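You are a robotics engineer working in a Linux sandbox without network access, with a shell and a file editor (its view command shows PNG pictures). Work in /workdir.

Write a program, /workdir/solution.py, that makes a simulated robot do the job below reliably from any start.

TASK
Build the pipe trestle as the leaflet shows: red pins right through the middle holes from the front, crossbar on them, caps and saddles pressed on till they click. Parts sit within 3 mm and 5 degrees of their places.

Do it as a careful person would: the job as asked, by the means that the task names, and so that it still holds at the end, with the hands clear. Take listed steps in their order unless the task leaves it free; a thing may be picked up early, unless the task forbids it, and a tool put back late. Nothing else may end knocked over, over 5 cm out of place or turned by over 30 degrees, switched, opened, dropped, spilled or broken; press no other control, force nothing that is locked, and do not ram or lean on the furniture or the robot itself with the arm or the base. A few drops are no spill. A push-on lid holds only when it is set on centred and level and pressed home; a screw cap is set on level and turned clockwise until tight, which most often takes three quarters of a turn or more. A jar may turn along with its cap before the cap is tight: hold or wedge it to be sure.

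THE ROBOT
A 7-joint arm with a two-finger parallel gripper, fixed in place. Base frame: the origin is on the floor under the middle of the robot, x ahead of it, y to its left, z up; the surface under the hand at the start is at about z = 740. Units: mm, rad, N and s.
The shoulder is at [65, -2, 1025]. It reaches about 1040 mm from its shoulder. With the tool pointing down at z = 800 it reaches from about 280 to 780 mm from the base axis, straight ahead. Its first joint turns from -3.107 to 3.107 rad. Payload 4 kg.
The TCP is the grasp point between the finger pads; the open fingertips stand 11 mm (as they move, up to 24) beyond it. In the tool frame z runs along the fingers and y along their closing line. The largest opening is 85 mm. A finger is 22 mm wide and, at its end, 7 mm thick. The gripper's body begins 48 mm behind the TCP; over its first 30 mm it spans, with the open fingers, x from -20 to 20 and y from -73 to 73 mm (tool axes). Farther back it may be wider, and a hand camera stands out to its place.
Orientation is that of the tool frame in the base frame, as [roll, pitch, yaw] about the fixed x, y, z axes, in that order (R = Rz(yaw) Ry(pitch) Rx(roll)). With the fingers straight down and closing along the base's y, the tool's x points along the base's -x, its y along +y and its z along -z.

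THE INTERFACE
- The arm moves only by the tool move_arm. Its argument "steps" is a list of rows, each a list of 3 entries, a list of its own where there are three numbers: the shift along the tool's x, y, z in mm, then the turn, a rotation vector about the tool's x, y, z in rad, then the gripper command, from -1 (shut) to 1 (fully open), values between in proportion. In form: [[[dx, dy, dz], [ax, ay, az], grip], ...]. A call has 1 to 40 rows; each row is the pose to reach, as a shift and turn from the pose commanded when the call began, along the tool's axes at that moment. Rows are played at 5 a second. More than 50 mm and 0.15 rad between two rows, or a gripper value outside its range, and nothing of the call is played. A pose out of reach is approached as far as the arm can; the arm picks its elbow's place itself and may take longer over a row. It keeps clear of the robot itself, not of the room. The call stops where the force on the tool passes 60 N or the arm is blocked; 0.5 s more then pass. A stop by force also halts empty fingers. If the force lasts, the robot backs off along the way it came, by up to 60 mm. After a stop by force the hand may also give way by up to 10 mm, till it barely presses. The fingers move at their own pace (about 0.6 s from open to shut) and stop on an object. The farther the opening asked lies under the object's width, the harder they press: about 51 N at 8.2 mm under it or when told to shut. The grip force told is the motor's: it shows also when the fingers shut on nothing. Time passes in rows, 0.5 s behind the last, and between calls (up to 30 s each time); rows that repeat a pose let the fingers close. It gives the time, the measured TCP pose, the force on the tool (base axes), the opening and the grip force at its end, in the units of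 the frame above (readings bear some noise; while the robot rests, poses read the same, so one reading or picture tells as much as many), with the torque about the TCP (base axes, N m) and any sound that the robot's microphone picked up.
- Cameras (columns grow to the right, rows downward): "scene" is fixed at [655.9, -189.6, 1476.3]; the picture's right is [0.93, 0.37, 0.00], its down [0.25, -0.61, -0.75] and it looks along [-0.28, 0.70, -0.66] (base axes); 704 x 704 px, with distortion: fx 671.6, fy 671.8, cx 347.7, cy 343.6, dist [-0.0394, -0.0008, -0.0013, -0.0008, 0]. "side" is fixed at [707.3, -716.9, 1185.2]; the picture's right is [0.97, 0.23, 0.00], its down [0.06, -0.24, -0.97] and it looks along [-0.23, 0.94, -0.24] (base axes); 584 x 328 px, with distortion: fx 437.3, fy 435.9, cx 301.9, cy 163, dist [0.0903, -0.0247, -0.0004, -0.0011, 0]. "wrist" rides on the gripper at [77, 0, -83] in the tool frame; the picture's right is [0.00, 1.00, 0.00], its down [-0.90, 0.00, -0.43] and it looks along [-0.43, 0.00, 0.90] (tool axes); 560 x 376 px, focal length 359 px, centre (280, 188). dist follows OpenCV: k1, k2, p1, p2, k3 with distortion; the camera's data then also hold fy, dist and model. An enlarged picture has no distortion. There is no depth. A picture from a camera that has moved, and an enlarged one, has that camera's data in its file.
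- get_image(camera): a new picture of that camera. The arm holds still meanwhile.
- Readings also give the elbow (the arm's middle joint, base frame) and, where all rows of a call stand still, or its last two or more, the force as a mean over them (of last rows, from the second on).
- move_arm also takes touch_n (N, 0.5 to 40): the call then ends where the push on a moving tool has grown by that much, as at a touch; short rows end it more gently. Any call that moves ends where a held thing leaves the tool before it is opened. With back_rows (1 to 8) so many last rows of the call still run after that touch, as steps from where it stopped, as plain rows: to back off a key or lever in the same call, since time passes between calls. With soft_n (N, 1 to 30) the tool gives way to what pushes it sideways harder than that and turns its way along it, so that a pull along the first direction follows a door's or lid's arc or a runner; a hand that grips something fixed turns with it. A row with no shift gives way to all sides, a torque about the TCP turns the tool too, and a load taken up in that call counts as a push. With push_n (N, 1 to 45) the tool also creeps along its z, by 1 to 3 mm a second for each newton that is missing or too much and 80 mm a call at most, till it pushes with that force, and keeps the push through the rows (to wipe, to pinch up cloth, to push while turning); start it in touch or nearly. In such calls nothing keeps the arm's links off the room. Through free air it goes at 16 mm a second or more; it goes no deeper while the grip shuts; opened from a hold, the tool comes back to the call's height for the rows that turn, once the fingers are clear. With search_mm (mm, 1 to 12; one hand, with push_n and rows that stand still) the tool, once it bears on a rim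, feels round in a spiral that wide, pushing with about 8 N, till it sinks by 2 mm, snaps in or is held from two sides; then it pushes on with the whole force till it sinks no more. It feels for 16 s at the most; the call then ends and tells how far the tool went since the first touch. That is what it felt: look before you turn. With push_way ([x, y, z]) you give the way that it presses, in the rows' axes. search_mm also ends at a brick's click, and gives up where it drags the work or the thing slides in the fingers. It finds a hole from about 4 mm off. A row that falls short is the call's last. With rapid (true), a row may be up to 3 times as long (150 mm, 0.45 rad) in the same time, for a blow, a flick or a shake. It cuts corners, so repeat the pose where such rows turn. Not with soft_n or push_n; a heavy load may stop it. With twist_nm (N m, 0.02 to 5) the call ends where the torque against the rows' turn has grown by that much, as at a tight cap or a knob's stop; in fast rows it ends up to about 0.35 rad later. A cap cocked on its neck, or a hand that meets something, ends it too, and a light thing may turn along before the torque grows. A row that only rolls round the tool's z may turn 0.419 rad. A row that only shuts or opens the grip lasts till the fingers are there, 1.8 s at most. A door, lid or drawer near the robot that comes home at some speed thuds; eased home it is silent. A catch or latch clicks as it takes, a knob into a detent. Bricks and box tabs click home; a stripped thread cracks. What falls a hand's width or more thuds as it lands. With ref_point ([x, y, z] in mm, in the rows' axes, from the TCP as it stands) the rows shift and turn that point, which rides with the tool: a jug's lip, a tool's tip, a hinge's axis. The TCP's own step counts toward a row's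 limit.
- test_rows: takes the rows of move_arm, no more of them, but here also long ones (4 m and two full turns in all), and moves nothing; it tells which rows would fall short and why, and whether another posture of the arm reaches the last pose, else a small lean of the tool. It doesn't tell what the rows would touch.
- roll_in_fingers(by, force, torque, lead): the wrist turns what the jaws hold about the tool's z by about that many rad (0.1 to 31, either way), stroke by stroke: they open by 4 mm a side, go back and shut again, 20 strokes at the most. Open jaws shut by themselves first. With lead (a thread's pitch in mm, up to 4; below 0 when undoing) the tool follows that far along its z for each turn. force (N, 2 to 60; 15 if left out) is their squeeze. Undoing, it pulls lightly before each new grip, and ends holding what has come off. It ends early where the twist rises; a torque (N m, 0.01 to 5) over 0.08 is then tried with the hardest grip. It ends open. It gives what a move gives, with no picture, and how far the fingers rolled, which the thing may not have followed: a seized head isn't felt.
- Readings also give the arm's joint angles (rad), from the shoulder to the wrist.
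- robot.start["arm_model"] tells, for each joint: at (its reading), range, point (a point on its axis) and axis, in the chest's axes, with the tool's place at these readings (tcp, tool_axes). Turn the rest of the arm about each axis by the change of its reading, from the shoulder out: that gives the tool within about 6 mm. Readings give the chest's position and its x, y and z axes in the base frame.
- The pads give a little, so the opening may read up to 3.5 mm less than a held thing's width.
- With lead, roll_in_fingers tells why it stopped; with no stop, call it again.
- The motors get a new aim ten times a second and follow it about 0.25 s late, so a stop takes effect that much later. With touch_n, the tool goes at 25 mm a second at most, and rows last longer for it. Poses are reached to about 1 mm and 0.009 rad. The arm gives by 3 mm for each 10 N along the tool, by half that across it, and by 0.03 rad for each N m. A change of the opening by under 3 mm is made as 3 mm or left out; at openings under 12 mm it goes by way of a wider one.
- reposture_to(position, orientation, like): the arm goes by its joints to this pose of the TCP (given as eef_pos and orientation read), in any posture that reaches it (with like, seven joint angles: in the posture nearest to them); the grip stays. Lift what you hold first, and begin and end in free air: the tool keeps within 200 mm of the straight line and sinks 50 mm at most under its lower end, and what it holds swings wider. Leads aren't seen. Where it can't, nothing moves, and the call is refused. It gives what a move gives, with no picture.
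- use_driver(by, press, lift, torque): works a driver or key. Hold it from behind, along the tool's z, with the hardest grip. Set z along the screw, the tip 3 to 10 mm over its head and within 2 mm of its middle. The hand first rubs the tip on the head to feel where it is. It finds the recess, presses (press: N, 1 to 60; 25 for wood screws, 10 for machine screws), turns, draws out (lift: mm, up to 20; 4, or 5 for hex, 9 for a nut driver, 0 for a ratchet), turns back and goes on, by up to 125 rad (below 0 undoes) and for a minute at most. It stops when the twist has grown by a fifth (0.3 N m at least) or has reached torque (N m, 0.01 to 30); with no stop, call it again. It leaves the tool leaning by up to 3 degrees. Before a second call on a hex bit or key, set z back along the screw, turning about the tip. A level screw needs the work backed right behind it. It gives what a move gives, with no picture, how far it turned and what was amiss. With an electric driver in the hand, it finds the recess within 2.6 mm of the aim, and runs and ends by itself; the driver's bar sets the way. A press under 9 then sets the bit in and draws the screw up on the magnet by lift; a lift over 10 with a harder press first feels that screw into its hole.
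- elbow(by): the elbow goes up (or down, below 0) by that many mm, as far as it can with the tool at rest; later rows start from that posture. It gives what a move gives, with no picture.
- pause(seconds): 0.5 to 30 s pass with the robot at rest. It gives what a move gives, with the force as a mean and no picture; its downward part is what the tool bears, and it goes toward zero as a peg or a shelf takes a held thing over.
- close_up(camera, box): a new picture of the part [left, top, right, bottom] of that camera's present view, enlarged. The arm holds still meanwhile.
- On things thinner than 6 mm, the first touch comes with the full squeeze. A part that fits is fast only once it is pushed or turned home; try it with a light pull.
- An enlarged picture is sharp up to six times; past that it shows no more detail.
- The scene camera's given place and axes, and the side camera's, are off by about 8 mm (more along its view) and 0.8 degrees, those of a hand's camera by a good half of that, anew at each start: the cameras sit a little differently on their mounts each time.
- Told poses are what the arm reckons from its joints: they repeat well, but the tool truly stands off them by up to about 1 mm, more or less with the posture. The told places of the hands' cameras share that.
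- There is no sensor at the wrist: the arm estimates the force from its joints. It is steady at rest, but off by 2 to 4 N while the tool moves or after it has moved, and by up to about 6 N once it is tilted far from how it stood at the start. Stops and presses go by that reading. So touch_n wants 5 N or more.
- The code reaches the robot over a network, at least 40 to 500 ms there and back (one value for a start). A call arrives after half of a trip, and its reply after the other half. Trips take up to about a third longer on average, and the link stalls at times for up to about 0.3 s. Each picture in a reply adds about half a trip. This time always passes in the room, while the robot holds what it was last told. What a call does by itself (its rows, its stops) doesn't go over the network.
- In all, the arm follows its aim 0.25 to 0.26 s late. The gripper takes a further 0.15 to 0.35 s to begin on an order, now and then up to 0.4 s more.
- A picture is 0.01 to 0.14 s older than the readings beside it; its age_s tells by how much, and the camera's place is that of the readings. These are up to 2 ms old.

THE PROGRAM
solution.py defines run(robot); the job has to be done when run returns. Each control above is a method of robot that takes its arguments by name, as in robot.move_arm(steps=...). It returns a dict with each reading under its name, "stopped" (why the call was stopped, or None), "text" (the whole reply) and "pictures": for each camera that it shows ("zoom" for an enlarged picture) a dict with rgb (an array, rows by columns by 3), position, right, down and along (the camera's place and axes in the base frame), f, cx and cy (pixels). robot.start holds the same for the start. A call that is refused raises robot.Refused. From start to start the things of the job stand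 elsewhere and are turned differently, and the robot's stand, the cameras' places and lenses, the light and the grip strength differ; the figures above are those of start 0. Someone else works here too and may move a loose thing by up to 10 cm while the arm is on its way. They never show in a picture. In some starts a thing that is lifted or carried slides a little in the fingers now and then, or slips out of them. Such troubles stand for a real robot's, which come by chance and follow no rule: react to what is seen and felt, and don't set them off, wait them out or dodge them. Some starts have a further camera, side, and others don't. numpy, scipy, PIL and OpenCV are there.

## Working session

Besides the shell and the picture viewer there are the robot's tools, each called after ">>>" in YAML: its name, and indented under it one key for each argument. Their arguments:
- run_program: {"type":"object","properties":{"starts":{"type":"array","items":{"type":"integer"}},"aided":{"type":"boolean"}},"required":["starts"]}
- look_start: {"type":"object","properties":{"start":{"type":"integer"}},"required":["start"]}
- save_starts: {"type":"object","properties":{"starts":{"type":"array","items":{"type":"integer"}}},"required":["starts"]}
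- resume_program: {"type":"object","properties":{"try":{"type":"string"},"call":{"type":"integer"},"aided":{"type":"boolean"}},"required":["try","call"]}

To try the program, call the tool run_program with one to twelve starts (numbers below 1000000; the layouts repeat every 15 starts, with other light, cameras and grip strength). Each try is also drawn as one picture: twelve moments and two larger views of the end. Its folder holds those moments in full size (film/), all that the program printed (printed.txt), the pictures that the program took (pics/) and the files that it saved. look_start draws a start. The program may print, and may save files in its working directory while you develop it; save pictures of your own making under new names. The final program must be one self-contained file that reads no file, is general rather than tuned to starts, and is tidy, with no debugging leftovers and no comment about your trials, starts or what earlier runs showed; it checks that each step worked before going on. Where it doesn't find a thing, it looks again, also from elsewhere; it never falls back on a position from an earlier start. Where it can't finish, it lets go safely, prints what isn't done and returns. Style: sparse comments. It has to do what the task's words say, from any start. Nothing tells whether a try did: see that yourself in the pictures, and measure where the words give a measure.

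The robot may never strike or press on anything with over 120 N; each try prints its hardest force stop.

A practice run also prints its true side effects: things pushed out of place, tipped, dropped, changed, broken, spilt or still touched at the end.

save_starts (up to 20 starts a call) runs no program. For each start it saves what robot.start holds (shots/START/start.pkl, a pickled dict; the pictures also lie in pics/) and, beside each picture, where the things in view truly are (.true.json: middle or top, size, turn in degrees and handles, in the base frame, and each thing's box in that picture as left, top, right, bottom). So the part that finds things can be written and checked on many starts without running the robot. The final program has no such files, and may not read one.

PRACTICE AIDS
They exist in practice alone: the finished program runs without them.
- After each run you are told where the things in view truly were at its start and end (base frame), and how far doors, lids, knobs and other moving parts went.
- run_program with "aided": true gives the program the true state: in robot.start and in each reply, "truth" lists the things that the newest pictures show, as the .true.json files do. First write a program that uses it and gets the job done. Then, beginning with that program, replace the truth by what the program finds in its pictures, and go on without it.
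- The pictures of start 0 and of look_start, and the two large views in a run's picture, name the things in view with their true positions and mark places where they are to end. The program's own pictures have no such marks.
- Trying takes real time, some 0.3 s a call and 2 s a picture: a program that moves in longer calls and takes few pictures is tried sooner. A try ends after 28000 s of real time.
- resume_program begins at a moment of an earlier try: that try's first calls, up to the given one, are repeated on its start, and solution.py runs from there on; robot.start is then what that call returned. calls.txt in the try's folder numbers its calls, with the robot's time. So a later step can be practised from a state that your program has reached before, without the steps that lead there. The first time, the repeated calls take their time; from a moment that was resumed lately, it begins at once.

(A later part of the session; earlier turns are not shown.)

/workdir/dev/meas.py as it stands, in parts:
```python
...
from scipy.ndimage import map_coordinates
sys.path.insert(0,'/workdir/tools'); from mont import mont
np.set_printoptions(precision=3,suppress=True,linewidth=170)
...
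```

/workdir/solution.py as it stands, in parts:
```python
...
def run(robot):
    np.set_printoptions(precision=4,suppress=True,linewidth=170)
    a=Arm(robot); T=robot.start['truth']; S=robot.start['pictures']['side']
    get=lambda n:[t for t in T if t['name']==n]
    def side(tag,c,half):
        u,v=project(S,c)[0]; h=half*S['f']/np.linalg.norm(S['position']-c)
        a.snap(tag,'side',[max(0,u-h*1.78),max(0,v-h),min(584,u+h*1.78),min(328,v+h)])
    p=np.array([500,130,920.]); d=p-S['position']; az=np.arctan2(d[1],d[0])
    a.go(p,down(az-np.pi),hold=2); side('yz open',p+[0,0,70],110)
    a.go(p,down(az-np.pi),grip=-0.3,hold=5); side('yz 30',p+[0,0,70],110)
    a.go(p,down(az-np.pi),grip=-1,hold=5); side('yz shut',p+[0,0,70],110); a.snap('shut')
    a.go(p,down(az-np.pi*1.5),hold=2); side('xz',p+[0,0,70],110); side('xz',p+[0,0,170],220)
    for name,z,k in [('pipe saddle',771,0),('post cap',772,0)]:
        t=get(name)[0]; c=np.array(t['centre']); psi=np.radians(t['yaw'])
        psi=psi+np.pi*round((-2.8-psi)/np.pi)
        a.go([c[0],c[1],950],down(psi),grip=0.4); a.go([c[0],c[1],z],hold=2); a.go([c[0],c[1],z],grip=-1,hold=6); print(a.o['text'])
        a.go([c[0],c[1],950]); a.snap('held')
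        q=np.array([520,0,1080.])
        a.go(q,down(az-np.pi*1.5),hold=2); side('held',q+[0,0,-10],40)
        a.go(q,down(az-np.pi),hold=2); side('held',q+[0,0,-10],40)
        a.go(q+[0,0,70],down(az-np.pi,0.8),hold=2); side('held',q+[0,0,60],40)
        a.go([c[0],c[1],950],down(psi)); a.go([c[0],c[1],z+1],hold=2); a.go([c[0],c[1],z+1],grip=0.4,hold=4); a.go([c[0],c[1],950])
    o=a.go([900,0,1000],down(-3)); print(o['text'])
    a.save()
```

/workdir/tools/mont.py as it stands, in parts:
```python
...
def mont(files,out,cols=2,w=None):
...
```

View /tmp/a.png

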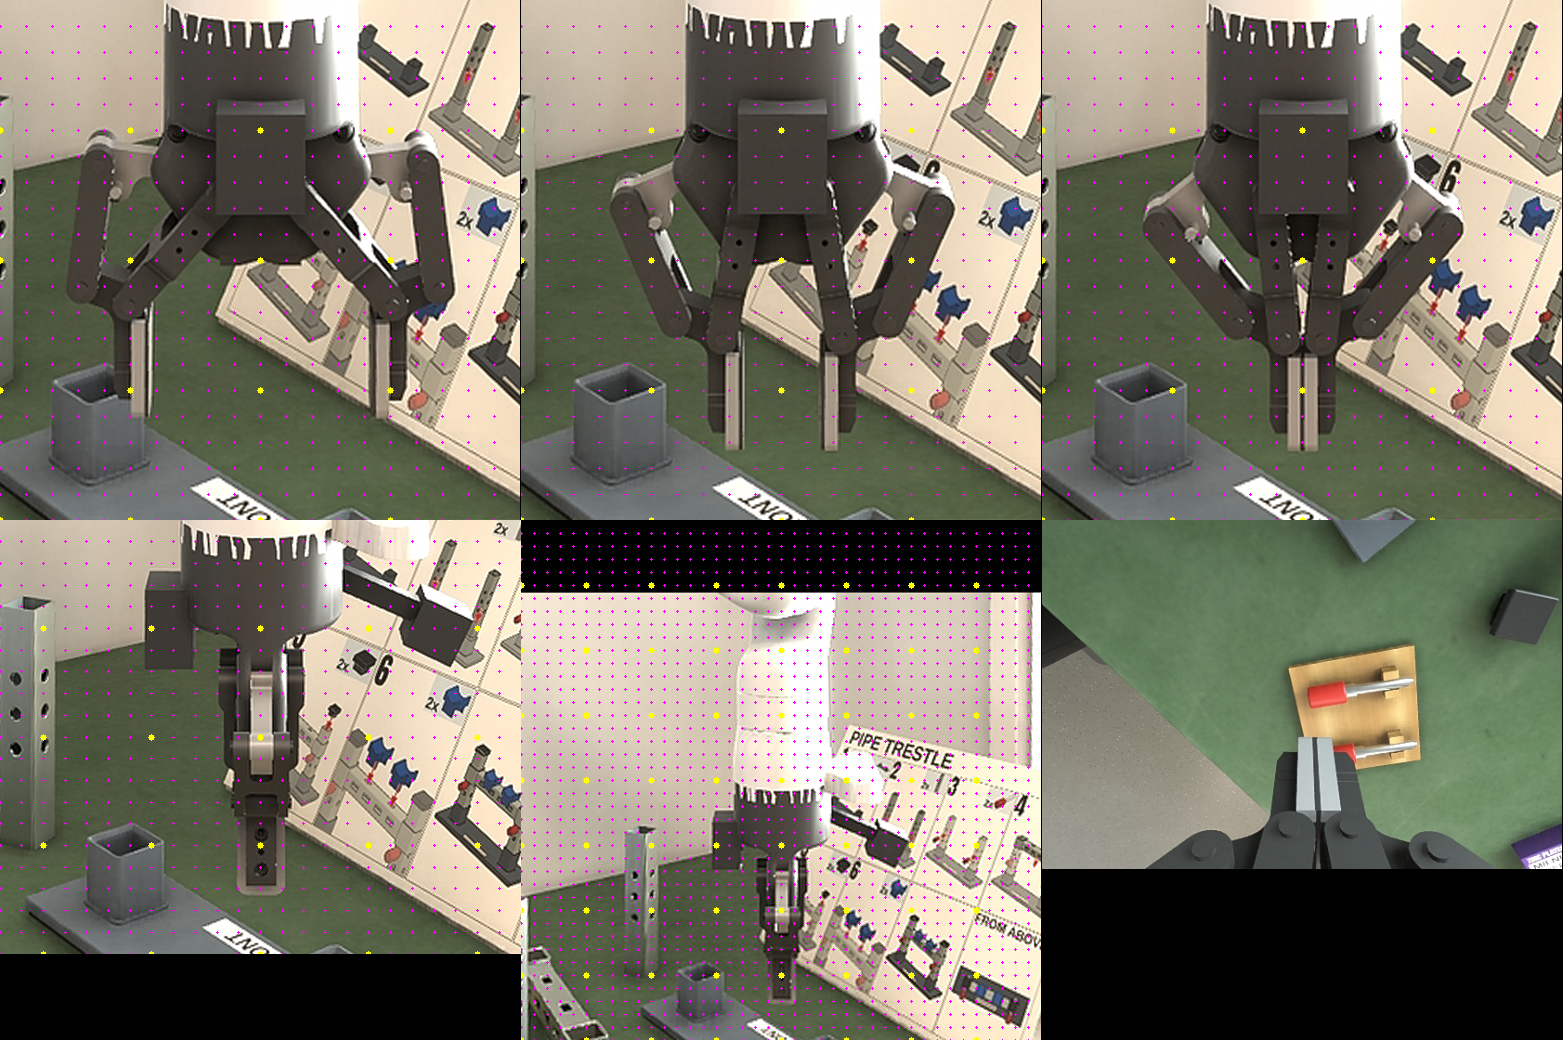

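View /tmp/b.png

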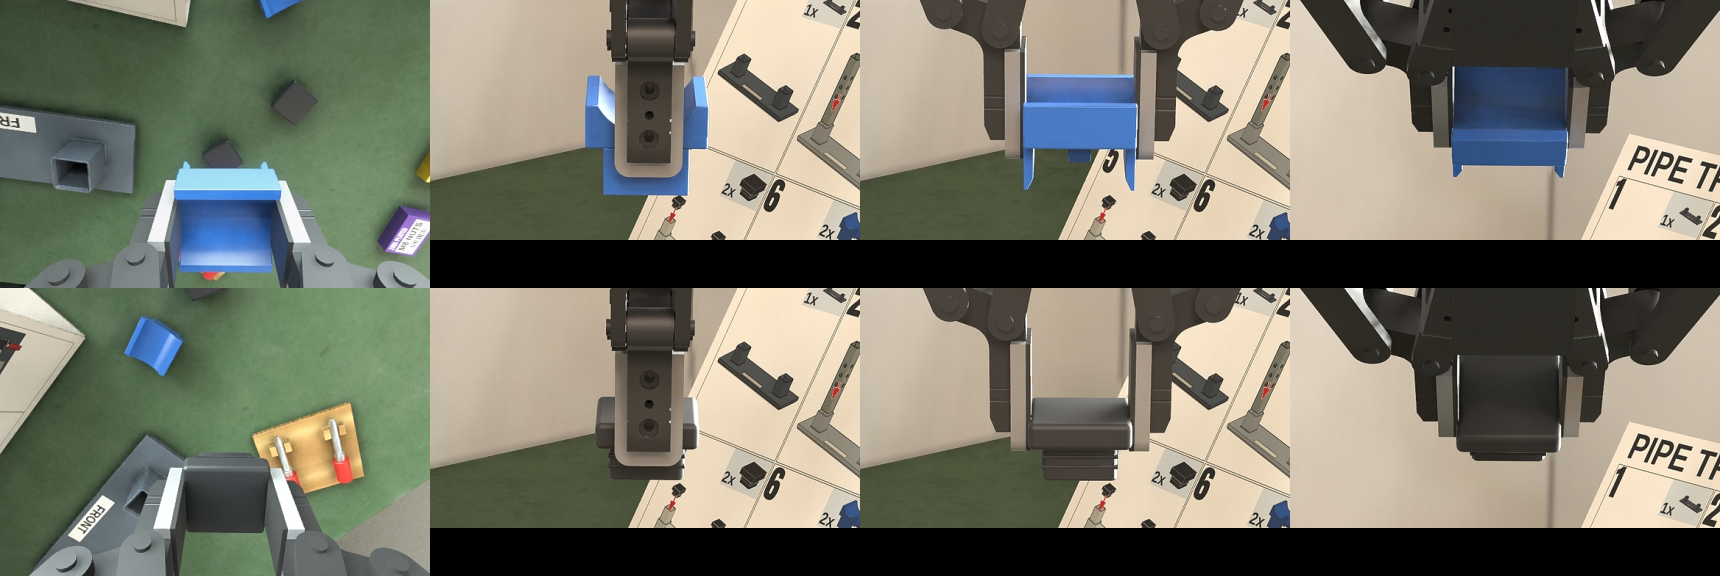

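```bash
cd /workdir
cat > dev/p1_shapes.py <<'E'
"""Builds the pipe trestle: posts, pins, crossbar, caps and saddles, in the leaflet's order."""
import itertools

import cv2
import numpy as np
from scipy.spatial.transform import Rotation

EX, EY, EZ = np.eye(3)
TABLE_Z = 740.0

# Sizes of the kit (mm). In the foot's frame x runs along it and the front is at -y.
POST_X, SADDLE_X = 100.0, 36.0
PLATE_TOP, SOCKET_TOP, POST_LENGTH, MIDDLE_HOLE = 12.0, 54.0, 170.0, 95.0
PIN_SEAT, PIN_TIP, PIN_LIES = 38.0, 68.0, 15.0
BAR_TOP, CAP_PLUG, SADDLE_LEG = 33.0, 12.0, 17.0


def rot(vector):
    return Rotation.from_rotvec(vector).as_matrix()


def rotvec(R):
    return Rotation.from_matrix(R).as_rotvec()


def frame(p=(0, 0, 0), R=None):
    T = np.eye(4)
    T[:3, 3] = p
    if R is not None:
        T[:3, :3] = R
    return T


def turn(axis, angle):
    return frame(R=rot(np.asarray(axis, float) * angle))


def flat(x, y, z, yaw):
    return frame((x, y, z), rot(EZ * yaw))


def inverse(T):
    return frame(-T[:3, :3].T @ T[:3, 3], T[:3, :3].T)


def carry(T, points):
    return np.asarray(points, float) @ T[:3, :3].T + T[:3, 3]


def shifted(T, by):
    return frame(T[:3, 3] + by, T[:3, :3])


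def unit(v):
    return v / (np.linalg.norm(v, axis=-1, keepdims=True) + 1e-12)


def wrap(angle):
    return (angle + np.pi) % (2 * np.pi) - np.pi


def yaw_of(T):
    return np.arctan2(T[1, 0], T[0, 0])


def apart(A, B):
    """Distance and angle between two poses."""
    return np.linalg.norm(A[:3, 3] - B[:3, 3]), np.linalg.norm(rotvec(A[:3, :3].T @ B[:3, :3]))


# ---------------------------------------------------------------- shapes

# Colour mixes that rise across an edge, from outside to inside. ANY takes whatever change there is.
ANY, LIGHT, DARK = np.zeros(3), np.ones(3) / 1.7, -np.ones(3) / 1.7
BLUE, RED, NOT_GREEN = np.array([-.3, -.7, 1.]), np.array([1., -1.3, 0.]), np.array([.8, -1.9, .8])


def span(x, y, z):
    """A box as its low and high corner; a single number is a width about zero."""
    return np.array([(-s / 2, s / 2) if np.isscalar(s) else s for s in (x, y, z)], float).T


def corners(box):
    return np.array(list(itertools.product(*box.T)))


def rounded(box, r, axes=(0, 1, 2)):
    """Hull points of a box with its edges rounded across the given axes."""
    mask = np.isin(np.arange(3), axes)
    ways = unit(np.array([w for w in itertools.product((0, 1, 2), repeat=3) if any(w * mask)]) * mask)
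    ways = np.unique(ways.round(6), axis=0)
    middle, half = box.mean(0), (box[1] - box[0]) / 2
    return np.vstack([middle + s * (half - r * mask + r * ways) for s in corners(span(2, 2, 2))])


def lathe(*rings):
    """Hull points of a solid of revolution about y, from (y, radius) rings."""
    a = np.linspace(0, 2 * np.pi, 32, endpoint=False)
    return np.vstack([np.c_[r * np.cos(a), np.full_like(a, y), r * np.sin(a)] for y, r in rings])


def loop(points, inward, T, colour):
    """Edge samples on the xy plane of T, as rows of point, tangent, inward way, facing way and colour."""
    inward = inward @ T[:3, :3].T
    facing = np.tile(T[:3, 2], (len(points), 1))
    return np.hstack([carry(T, points), np.cross(inward, facing), inward, facing, np.tile(colour, (len(points), 1))])


def oblong(w, h, T, colour, step=3.0, corner=3.0, sides=(0, 1, 2, 3)):
    points, inward = [], []
    for side in sides:
        out, along = rot(EZ * side * np.pi / 2)[:, :2].T
        depth, length = (w, h) if side % 2 == 0 else (h, w)
        for s in np.linspace(corner - length / 2, length / 2 - corner, max(2, int(length / step))):
            points.append(out * depth / 2 + along * s)
            inward.append(-out)
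    return loop(np.array(points), np.array(inward), T, colour)


def circle(r, T, colour, count=10):
    a = np.linspace(0, 2 * np.pi, count, endpoint=False)
    out = np.c_[np.cos(a), np.sin(a), 0 * a]
    return loop(out * r, -out, T, colour)


class Shape:
    """Convex pieces that make the outline, drawn edges, and boxes that hide things and stand in the way."""

    def __init__(self, pieces, edges, boxes, symmetry=1):
        self.pieces, self.boxes = pieces, boxes
        self.edges = np.vstack(edges) if edges else np.zeros((0, 15))
        self.turns = [turn(EZ, 2 * np.pi * k / symmetry) for k in range(symmetry)]
        self.corners = np.vstack([corners(b) for b in boxes])
        self.middle = (self.corners.min(0) + self.corners.max(0)) / 2
        self.radius = np.linalg.norm(self.corners - self.middle, axis=1).max()


def foot_shape():
    edges = [oblong(90.3, 18.3, frame((0, -30, PLATE_TOP + .2)), LIGHT, corner=2)]
    boxes = [span(300, 90, (0, PLATE_TOP))]
    for x in (-POST_X, POST_X):
        edges.append(oblong(33.8, 33.8, frame((x, 0, SOCKET_TOP)), DARK, step=4, corner=4))
        boxes.append(span((x - 19, x + 19), 38, (PLATE_TOP, SOCKET_TOP)))
    edges.append(oblong(299.6, 89.6, frame((0, 0, PLATE_TOP - .5)), ANY, step=8))
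    return Shape([], edges, boxes)


def post_shape():
    body = span(30, 30, (0, POST_LENGTH))
    edges = []
    for end in (frame((0, 0, POST_LENGTH)), turn(EX, np.pi)):
        edges += [oblong(30.1, 30.1, end, LIGHT, corner=4), oblong(26, 26, end, DARK)]
    for side, z in itertools.product(range(4), (MIDDLE_HOLE - 25, MIDDLE_HOLE, MIDDLE_HOLE + 25)):
        edges.append(circle(4.7, turn(EZ, side * np.pi / 2) @ frame((15, 0, z)) @ turn(EY, np.pi / 2), ANY))
    return Shape([(rounded(body, 3, (0, 1)), ANY)], edges, [body], 4)


def bar_shape():
    tube = span(163, 30, (3, BAR_TOP))
    pieces, boxes = [(rounded(tube, 2.5, (1, 2)), ANY)], [tube]
    edges = [oblong(160, 28.4, frame((0, 0, BAR_TOP - .3)), LIGHT, step=5, sides=(1, 3))]
    for s in (-1, 1):
        sleeve = span((s * POST_X - 18.5, s * POST_X + 18.5), 37, (0, 36))
        pieces.append((rounded(sleeve, 3, (0, 1)), ANY))
        boxes.append(sleeve)
        edges += [oblong(37.1, 37.1, frame((s * POST_X, 0, 36)), LIGHT, corner=4),
                  oblong(32.4, 32.4, frame((s * POST_X, 0, 36)), DARK),
                  oblong(16.6, 8.6, frame((s * SADDLE_X, 0, BAR_TOP)), DARK, step=2, corner=2)]
    return Shape(pieces, edges, boxes, 2)


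def pin_shape():
    pieces = [(lathe((-15, 7.3), (-14.5, 8.5), (-13.2, 9), (13.2, 9), (14.5, 8.5), (15, 7.3)), RED),
              (lathe((15, 5.5), (23, 5.5)), ANY), (lathe((23, 4), (62, 4), (PIN_TIP, 1.5)), ANY)]
    return Shape(pieces, [], [span(18, 30, 18), span(9, (15, PIN_TIP), 9)])


def cap_shape():
    head, plug = span(34, 34, (CAP_PLUG, 21)), span(25, 25, (0, CAP_PLUG))
    return Shape([(rounded(head, 2), NOT_GREEN), (rounded(plug, 1), NOT_GREEN)], [], [head, plug], 4)


def saddle_shape():
    profile = [(0, 21.5), (5, 22.2), (10, 24.6), (13, 27.2), (15.7, 31), (20, 31)]
    pieces = []
    for s in (-1, 1):
        for (x0, z0), (x1, z1) in zip(profile, profile[1:]):
            section = [(x0, SADDLE_LEG), (x1, SADDLE_LEG), (x1, z1), (x0, z0)]
            pieces.append((np.array([(s * x, y, z) for x, z in section for y in (-18.4, 18.4)]), BLUE))
        section = [(18.4, SADDLE_LEG), (15.4, SADDLE_LEG), (15.4, 4), (17.4, 0), (18.4, 0)]
        pieces.append((np.array([(x, s * y, z) for y, z in section for x in (-13, 13)], float), BLUE))
    return Shape(pieces, [], [span(40, 37, (SADDLE_LEG, 31)), span(26, 37, (0, SADDLE_LEG))], 2)


SHAPES = dict(foot=foot_shape(), post=post_shape(), crossbar=bar_shape(), pin=pin_shape(),
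              cap=cap_shape(), saddle=saddle_shape())


def tip_reach(width):
    """How far the fingertips stand beyond the TCP at this opening."""
    return np.interp(width, (0, 18, 30, 45, 60, 72, 85), (24, 23.8, 23.2, 21.5, 18.6, 15.4, 11))


def hand_boxes(width):
    """The hand in the tool frame; the first two boxes are the pads."""
    w, tip = width / 2, tip_reach(width)
    finger = [(22, 0, 7, tip - 38, tip), (16, 7, 13.5, tip - 38, tip - 6), (30, 0, 32, tip - 58, tip - 36)]
    boxes = [span(x, sorted((s * (w + a), s * (w + b))), (z0, z1)) for x, a, b, z0, z1 in finger for s in (-1, 1)]
    return boxes + [span(30, 104 + width / 2, (-55, -38)), span(40, 124 + width / 4, (-100, -50)),
                    span(76, 76, (-200, -96)), span((-54, -30), 34, (-126, -81)),
                    span((62, 101), 36, (-120, -80)), span((36, 82), 92, (-178, -104))]


class Thing:
    def __init__(self, kind, T):
        self.kind, self.shape, self.T = kind, SHAPES[kind], T
        self.placed = False
        self.score = 0.0

    @property
    def middle(self):
        return carry(self.T, self.shape.middle)

    def solids(self):
        return [(self.T, box) for box in self.shape.boxes]
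E
cat > dev/p2_fit.py <<'E'


# ---------------------------------------------------------------- fitting shapes to pictures

class Camera:
    """Holds the correction to a camera's told pose, in its own axes."""

    def __init__(self):
        self.fix = np.eye(4)


class View:
    def __init__(self, picture, told, camera, hand):
        self.rgb = np.asarray(picture["rgb"], np.float32)
        self.f, self.centre = picture["f"], np.array([picture["cx"], picture["cy"]]) - .5
        if "dist" in picture:
            K = np.array([[self.f, 0, self.centre[0]], [0, picture.get("fy", self.f), self.centre[1]], [0, 0, 1]])
            plain = K.copy()
            plain[1, 1] = self.f
            self.rgb = cv2.undistort(self.rgb, K, np.asarray(picture["dist"], float), None, plain)
        self.size = np.array(self.rgb.shape[1::-1])
        self.told, self.camera, self.hand = told, camera, hand
        self.smooth = cv2.GaussianBlur(self.rgb, (0, 0), .7)

    @property
    def T(self):
        return self.told @ self.camera.fix

    def pixels(self, points):
        Y = carry(inverse(self.T), points)
        return self.centre + self.f * Y[..., :2] / np.maximum(Y[..., 2:], 1.0)

    def scale(self, point):
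        """Pixels for each mm at this point."""
        return self.f / max(carry(inverse(self.T), point)[2], 1.0)

    def on_level(self, pixels, z):
        T, offset = self.T, (np.asarray(pixels, float) - self.centre) / self.f
        rays = np.concatenate([offset, np.ones_like(offset[..., :1])], -1) @ T[:3, :3].T
        return T[:3, 3] + rays * (z - T[2, 3]) / np.minimum(rays[..., 2:], -1e-3)

    def inside(self, pixels, border=3):
        return ((pixels > border) & (pixels < self.size - 1 - border)).all(-1)

    def read(self, pixels, image=None):
        grid = np.asarray(pixels, np.float32).reshape(len(pixels), -1, 2)
        values = cv2.remap(self.smooth if image is None else image, grid, None, cv2.INTER_LINEAR,
                           borderMode=cv2.BORDER_REPLICATE)
        return values.reshape(np.shape(pixels)[:-1] + values.shape[2:])


def hidden(points, eye, solids, grow=0.0):
    """Which points have one of the solids between them and the eye."""
    result = np.zeros(len(points), bool)
    for T, box in solids:
        back = inverse(T)
        start = carry(back, points)
        way = carry(back, eye) - start + 1e-9
        a, b = (box[0] - grow - start) / way, (box[1] + grow - start) / way
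        enter, leave = np.minimum(a, b).max(1), np.maximum(a, b).min(1)
        result |= (enter < leave) & (leave > 0) & (enter < 1)
    return result


def outline(shape, T, view):
    """Samples on the shape's silhouette: points, inward normals in the picture and colours."""
    gap = max(2.5, view.scale(carry(T, shape.middle)) * 1.2, shape.radius * view.scale(T[:3, 3]) / 25)
    hulls = []
    for vertices, colour in shape.pieces:
        X = carry(T, vertices)
        uv = view.pixels(X)
        order = cv2.convexHull(uv.astype(np.float32), returnPoints=False)[:, 0]
        X, uv = X[order], uv[order]
        side = np.roll(uv, -1, 0) - uv
        normal = unit(side[:, ::-1] * (-1, 1))
        normal *= np.sign((normal * (uv.mean(0) - uv)).sum())
        hulls.append((X, uv, np.linalg.norm(side, axis=1), normal, colour))
    found = []
    for X, uv, length, normal, colour in hulls:
        ends = np.cumsum(length)
        at = np.arange(gap / 2, ends[-1], max(gap, ends[-1] / 400))
        k = np.searchsorted(ends, at)
        points = X[k] + (np.roll(X, -1, 0) - X)[k] * (1 - (ends[k] - at) / length[k])[:, None]
        outside = view.pixels(points) - normal[k] * 1.5
        free = np.ones(len(k), bool)
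        for _, other, _, inward, _ in hulls:
            free &= (outside @ inward.T - (other * inward).sum(1)).min(1) < 0
        found.append(np.hstack([points, normal[k], np.tile(colour, (len(k), 1))])[free])
    return np.vstack(found) if found else np.zeros((0, 8))


def edge_samples(thing, view, solids):
    """The edges of the thing that this view should show."""
    shape, T, eye = thing.shape, thing.T, view.T[:3, 3]
    edges = shape.edges
    points, R = carry(T, edges[:, :3]), T[:3, :3]
    keep = (unit(eye - points) * (edges[:, 9:12] @ R.T)).sum(1) > .22
    keep &= ~hidden(points + edges[:, 9:12] @ R.T * .8, eye, thing.solids(), -.3)
    edges, points = edges[keep], points[keep]
    uv = view.pixels(points)
    normal = unit((view.pixels(points + edges[:, 3:6] @ R.T * .1) - uv)[:, ::-1] * (-1, 1))
    normal *= np.sign((normal * (view.pixels(points + edges[:, 6:9] @ R.T * .1) - uv)).sum(1, keepdims=True))
    samples = np.vstack([np.hstack([points, normal, edges[:, 12:]]), outline(shape, T, view)])
    total = len(samples)
    samples = samples[view.inside(view.pixels(samples[:, :3]))]
    samples = samples[~hidden(samples[:, :3], eye, solids, .2) & ~hidden(samples[:, :3], eye, view.hand, .8)]
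    return samples[:, :3], samples[:, 3:5], samples[:, 5:], total


def find_edges(view, uv, normal, colour, radius):
    """For each sample, the offset along its normal to the likeliest edge, and that edge's strength."""
    step = max(.25, radius / 20)
    lag = max(1, round(.75 / step))
    count = int(radius / step) + 2
    s = np.arange(-count - lag, count + lag + 1) * step
    along = (normal[:, ::-1] * (-1, 1))[:, None, None] * np.array([-1.5, 0, 1.5])[:, None]
    profile = view.read(uv[:, None, None] + s[:, None, None] * normal[:, None, None] + along).mean(2)
    change, s = profile[:, 2 * lag:] - profile[:, :-2 * lag], s[lag:-lag]
    rise = np.where(colour.any(1)[:, None], (change * colour[:, None]).sum(2), np.linalg.norm(change, axis=2))
    peak = (rise[:, 1:-1] >= rise[:, :-2]) & (rise[:, 1:-1] > rise[:, 2:]) & (rise[:, 1:-1] > 0)
    merit = np.sqrt(np.abs(rise[:, 1:-1])) * peak * np.exp(-.5 * (s[1:-1] / (.7 * radius)) ** 2)
    k, rows = merit.argmax(1) + 1, np.arange(len(uv))
    a, b, c = rise[rows, k - 1], rise[rows, k], rise[rows, k + 1]
    offset = s[k] + step * np.clip(.5 * (a - c) / np.minimum(a - 2 * b + c, -1e-6), -1, 1)
    return offset, np.where(merit.max(1) > 0, b, 0)


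ON_TABLE = np.array([30, 30, 0, 0, 0, .5])


def fit(things, views, others=(), give=ON_TABLE, radii=(4, 2.5, 1.5, .8, .5), axes=None, camera_give=None):
    """Moves the things (and with camera_give the views' camera) until their edges lie on those seen.

    give tells how far each may shift and turn, along and about the axes (by default the base's).
    """
    axes = np.eye(3) if axes is None else axes
    spread = np.concatenate([np.tile(give, len(things)), np.zeros(6) if camera_give is None else camera_give])
    free, moved = spread > 0, np.zeros(len(spread))
    for radius in radii:
        rows, errors, limits = [], [], []
        for i, thing in enumerate(things):
            solids = [s for other in [*things, *others] if other is not thing for s in other.solids()]
            seen = met = total = 0
            for view in views:
                X, normal, colour, count = edge_samples(thing, view, solids)
                total += count
                if len(X) < 4:
                    continue
                scale = view.scale(thing.middle)
                reach = max(radius * scale, 1.6)
                offset, strength = find_edges(view, view.pixels(X), normal, colour, reach)
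                ok = strength > 5
                seen += len(X)
                met += (np.clip(strength / 10, 0, 1) * (np.abs(offset) < max(.9, .45 * scale))).sum()
                Y, R = carry(inverse(view.T), X), view.T[:3, :3]
                g = np.c_[normal, -(normal * Y[:, :2]).sum(1) / Y[:, 2]] * view.f / Y[:, 2:]
                J = np.zeros((len(X), len(spread)))
                J[:, 6 * i:6 * i + 6] = np.hstack([g @ R.T @ axes, np.cross(X - thing.middle, g @ R.T) @ axes])
                J[:, -6:] = -np.hstack([g, np.cross(Y, g)])
                noise = max(.7, .35 * scale) / np.sqrt(np.clip(strength[ok] / 20, 0, 1))
                rows.append(J[ok] / noise[:, None])
                errors.append(offset[ok] / noise)
                limits.append(max(.3 * reach, .45) / noise)
            thing.score, thing.share = met / max(seen, 12), seen / max(total, 1)
        if not rows:
            return
        J, error, limit = np.vstack(rows)[:, free], np.concatenate(errors), np.concatenate(limits)
        prior, delta = 1 / spread[free] ** 2, np.zeros(free.sum())
        for widen in (2, 1.4, 1, 1):
            weight = 1 / (1 + ((error - J @ delta) / (limit * widen)) ** 2) ** 2
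            delta = np.linalg.solve(J.T @ (J * weight[:, None]) + np.diag(prior),
                                    J.T @ (error * weight) - prior * moved[free])
        change = np.zeros(len(spread))
        change[free] = delta
        moved += change
        for thing, (shift, spin) in zip(things, change.reshape(-1, 2, 3)):
            middle = thing.middle
            thing.T = frame(middle + axes @ shift, rot(axes @ spin)) @ shifted(thing.T, -middle)
        if camera_give is not None:
            views[0].camera.fix = views[0].camera.fix @ frame(change[-6:-3], rot(change[-3:]))
E
cat > dev/dbg.py <<'E'
import sys,pickle,glob,time,os
sys.path.insert(0,'/workdir/tools'); from mont import mont
for f in sorted(glob.glob('/workdir/dev/p[0-9]_*.py')): exec(compile(open(f).read(),f,'exec'))
np.set_printoptions(precision=2,suppress=True,linewidth=170)
KIND={'trestle foot':'foot','sleeved crossbar':'crossbar','trestle post':'post','locking pin':'pin','post cap':'cap','pipe saddle':'saddle'}
def true_thing(t):
    k=KIND[t['name']]; T=flat(*t['centre'],np.radians(t['yaw'])); th=Thing(k,T); th.T=T@frame(-th.shape.middle)
    if k!='pin' and abs(th.T[2,3]-740)<1.1: th.T[2,3]=740
    return th
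def overlay(view,things,scale=1.5,label=None):
    im=cv2.resize(np.clip(view.rgb[:,:,::-1],0,255).astype(np.uint8),None,fx=scale,fy=scale,interpolation=cv2.INTER_CUBIC)
    for t in things:
        X,n,c,_=edge_samples(t,view,[s for o in things if o is not t for s in o.solids()])
        if len(X)<1: continue
        off,st=find_edges(view,view.pixels(X),n,c,max(1.6,view.scale(t.middle)*.8))
        for u,o,s in zip((view.pixels(X)+.5)*scale-.5,off,st):
            good=s>5 and abs(o)<max(.9,.45*view.scale(t.middle))
            cv2.circle(im,(int(round(u[0]*4)),int(round(u[1]*4))),4,(0,255,255) if good else (255,0,255),-1,cv2.LINE_AA,2)
    if label: cv2.putText(im,label,(4,16),0,.5,(255,255,255),1,cv2.LINE_AA)
    return im
def show(t): return '%s (%.1f %.1f %.1f) yaw %.1f tilt %.1f sc %.2f sh %.2f'%(t.kind,*t.middle,np.degrees(yaw_of(t.T)),np.degrees(np.arccos(np.clip(t.T[2,2],-1,1))),t.score,getattr(t,'share',0))
E
cat > /tmp/t1.py <<'E'
exec(open('/workdir/dev/dbg.py').read())
MOUNT=frame((77,0,-83),np.array([[0,-.9027,-.4303],[1,0,0],[0,-.4303,.9027]]))
def load(run,cam):
    V=pickle.load(open(f'/workdir/runs/{run}/views.pkl','rb')); out=[]
    for v in V:
        if v['cam']!='wrist': continue
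        T=frame(v['p'],v['R']); w=View(v,T@MOUNT,cam,[(T,b) for b in hand_boxes(v['width'])[:6]]); w.tag=v['tag']; w.truth=v['truth']; out.append(w)
    return out
for s in (13,10,4):
    cam=Camera(); V=load(f'005_start{s}',cam)
    t=[true_thing(t) for t in V[0].truth if t['name']=='trestle foot'][0]; print(show(t)); t0=time.time()
    for sub in (V,[V[i] for i in (0,3,7,9,10,13,16)],[V[i] for i in (1,7,9,12,17)]):
        cam.fix=np.eye(4); f=Thing('foot',t.T.copy())
        fit([f],sub,give=np.array([30,30,3,0,0,.5]),radii=(14,10,6,4,2.5,1.5,1,1),camera_give=np.array([5,5,7,.012,.012,.012]))
        print(' ',show(f),(MOUNT@cam.fix)[:3,3],rotvec(cam.fix[:3,:3])*100,round(time.time()-t0,1))
V=load('003_start4',cam); W=load('007_start4',cam)
ims=[]
for k,name in KIND.items():
    for v in V:
        if v.tag in (k+'_z',) or (v.tag==k and name=='crossbar'):
            tr=[true_thing(t) for t in v.truth if t['name'] in KIND]
            t=min([t for t in tr if t.kind==name],key=lambda t:np.linalg.norm(v.pixels(t.middle)-v.size/2)); a=show(t)
            fit([t],[v],[o for o in tr if o is not t]); print(a[:45],'->',show(t)); ims.append(overlay(v,[t],1))
mont(ims[::3]+ims[2::3],'/tmp/a.png',5,380)
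E
python3 /tmp/t1.py
```

```text
foot (364.0 304.0 767.0) yaw 131.0 tilt 0.0 sc 0.00 sh 0.00
  foot (364.2 305.1 767.9) yaw 131.3 tilt 0.0 sc 0.94 sh 0.96 [ 77.14  -5.89 -88.88] [-1.29  0.38 -0.2 ] 0.4
  foot (364.2 305.1 767.1) yaw 131.1 tilt 0.0 sc 0.96 sh 0.96 [ 77.01  -5.41 -88.24] [-1.23  0.16  0.25] 0.6
  foot (364.4 305.1 766.0) yaw 131.5 tilt 0.0 sc 0.94 sh 0.98 [ 77.03  -6.9  -86.92] [-1.3   0.6  -0.33] 0.7
foot (512.0 -19.0 767.0) yaw -90.0 tilt 0.0 sc 0.00 sh 0.00
  foot (511.2 -18.4 767.1) yaw -90.2 tilt 0.0 sc 0.88 sh 0.97 [ 78.41   5.68 -78.6 ] [ 0.19 -0.03 -0.39] 0.4
  foot (511.3 -18.5 767.1) yaw -90.6 tilt 0.0 sc 0.94 sh 0.97 [ 80.59   5.96 -77.48] [-0.42 -0.21  0.37] 0.6
  foot (511.2 -18.2 766.5) yaw -90.5 tilt 0.0 sc 0.92 sh 0.98 [ 78.88   6.7  -77.83] [ 0.01 -0.39  0.08] 0.7
foot (451.0 326.0 767.0) yaw 136.0 tilt 0.0 sc 0.00 sh 0.00
  foot (451.2 326.2 766.3) yaw 136.1 tilt 0.0 sc 0.93 sh 0.96 [ 73.34  -3.17 -76.67] [ 0.23 -0.91  0.14] 0.4
  foot (451.2 326.1 765.4) yaw 136.0 tilt 0.0 sc 0.92 sh 0.96 [ 74.34  -2.78 -75.26] [-0.06 -1.01  0.31] 0.6
  foot (451.1 326.0 766.0) yaw 136.4 tilt 0.0 sc 0.91 sh 0.98 [ 73.6   -3.58 -76.27] [ 0.16 -0.75 -0.25] 0.7
crossbar (227.0 370.0 758.0) yaw 127.0 tilt 0 -> crossbar (226.7 369.7 758.0) yaw 126.6 tilt 0.0 sc 0.82 sh 0.96
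crossbar (227.0 370.0 758.0) yaw 127.0 tilt 0 -> crossbar (226.7 369.9 758.0) yaw 126.6 tilt 0.0 sc 0.85 sh 1.00
crossbar (227.0 370.0 758.0) yaw 127.0 tilt 0 -> crossbar (226.1 370.7 758.0) yaw 126.7 tilt 0.0 sc 0.78 sh 0.73
post (217.0 266.0 825.0) yaw -104.0 tilt 0.0  -> post (216.7 264.9 825.0) yaw -104.2 tilt 0.0 sc 0.98 sh 0.86
post (217.0 266.0 825.0) yaw -104.0 tilt 0.0  -> post (216.8 266.0 825.0) yaw -104.6 tilt 0.0 sc 0.96 sh 0.87
post (217.0 266.0 825.0) yaw -104.0 tilt 0.0  -> post (217.3 265.9 825.0) yaw -104.3 tilt 0.0 sc 0.98 sh 0.56
pin (545.0 99.0 755.0) yaw -72.0 tilt 0.0 sc  -> pin (543.2 98.1 755.0) yaw -71.7 tilt 0.0 sc 1.00 sh 0.94
pin (545.0 99.0 755.0) yaw -72.0 tilt 0.0 sc  -> pin (544.4 99.0 755.0) yaw -71.7 tilt 0.0 sc 0.99 sh 1.00
pin (545.0 99.0 755.0) yaw -72.0 tilt 0.0 sc  -> pin (544.8 98.8 755.0) yaw -71.6 tilt 0.0 sc 0.99 sh 1.00
cap (648.0 170.0 750.5) yaw 177.0 tilt 0.0 sc -> cap (645.6 170.9 750.5) yaw 176.4 tilt 0.0 sc 0.78 sh 1.00
cap (648.0 170.0 750.5) yaw 177.0 tilt 0.0 sc -> cap (647.6 171.1 750.5) yaw 176.6 tilt 0.0 sc 0.85 sh 1.00
cap (648.0 170.0 750.5) yaw 177.0 tilt 0.0 sc -> cap (647.1 170.4 750.5) yaw 176.6 tilt 0.0 sc 0.61 sh 1.00
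saddle (687.0 231.0 755.5) yaw 55.0 tilt 0.0  -> saddle (686.5 230.3 755.5) yaw 54.7 tilt 0.0 sc 0.97 sh 0.95
saddle (687.0 231.0 755.5) yaw 55.0 tilt 0.0  -> saddle (686.1 230.6 755.5) yaw 54.5 tilt 0.0 sc 0.76 sh 1.00
saddle (687.0 231.0 755.5) yaw 55.0 tilt 0.0  -> saddle (685.9 231.0 755.5) yaw 54.6 tilt 0.0 sc 0.69 sh 0.96
```

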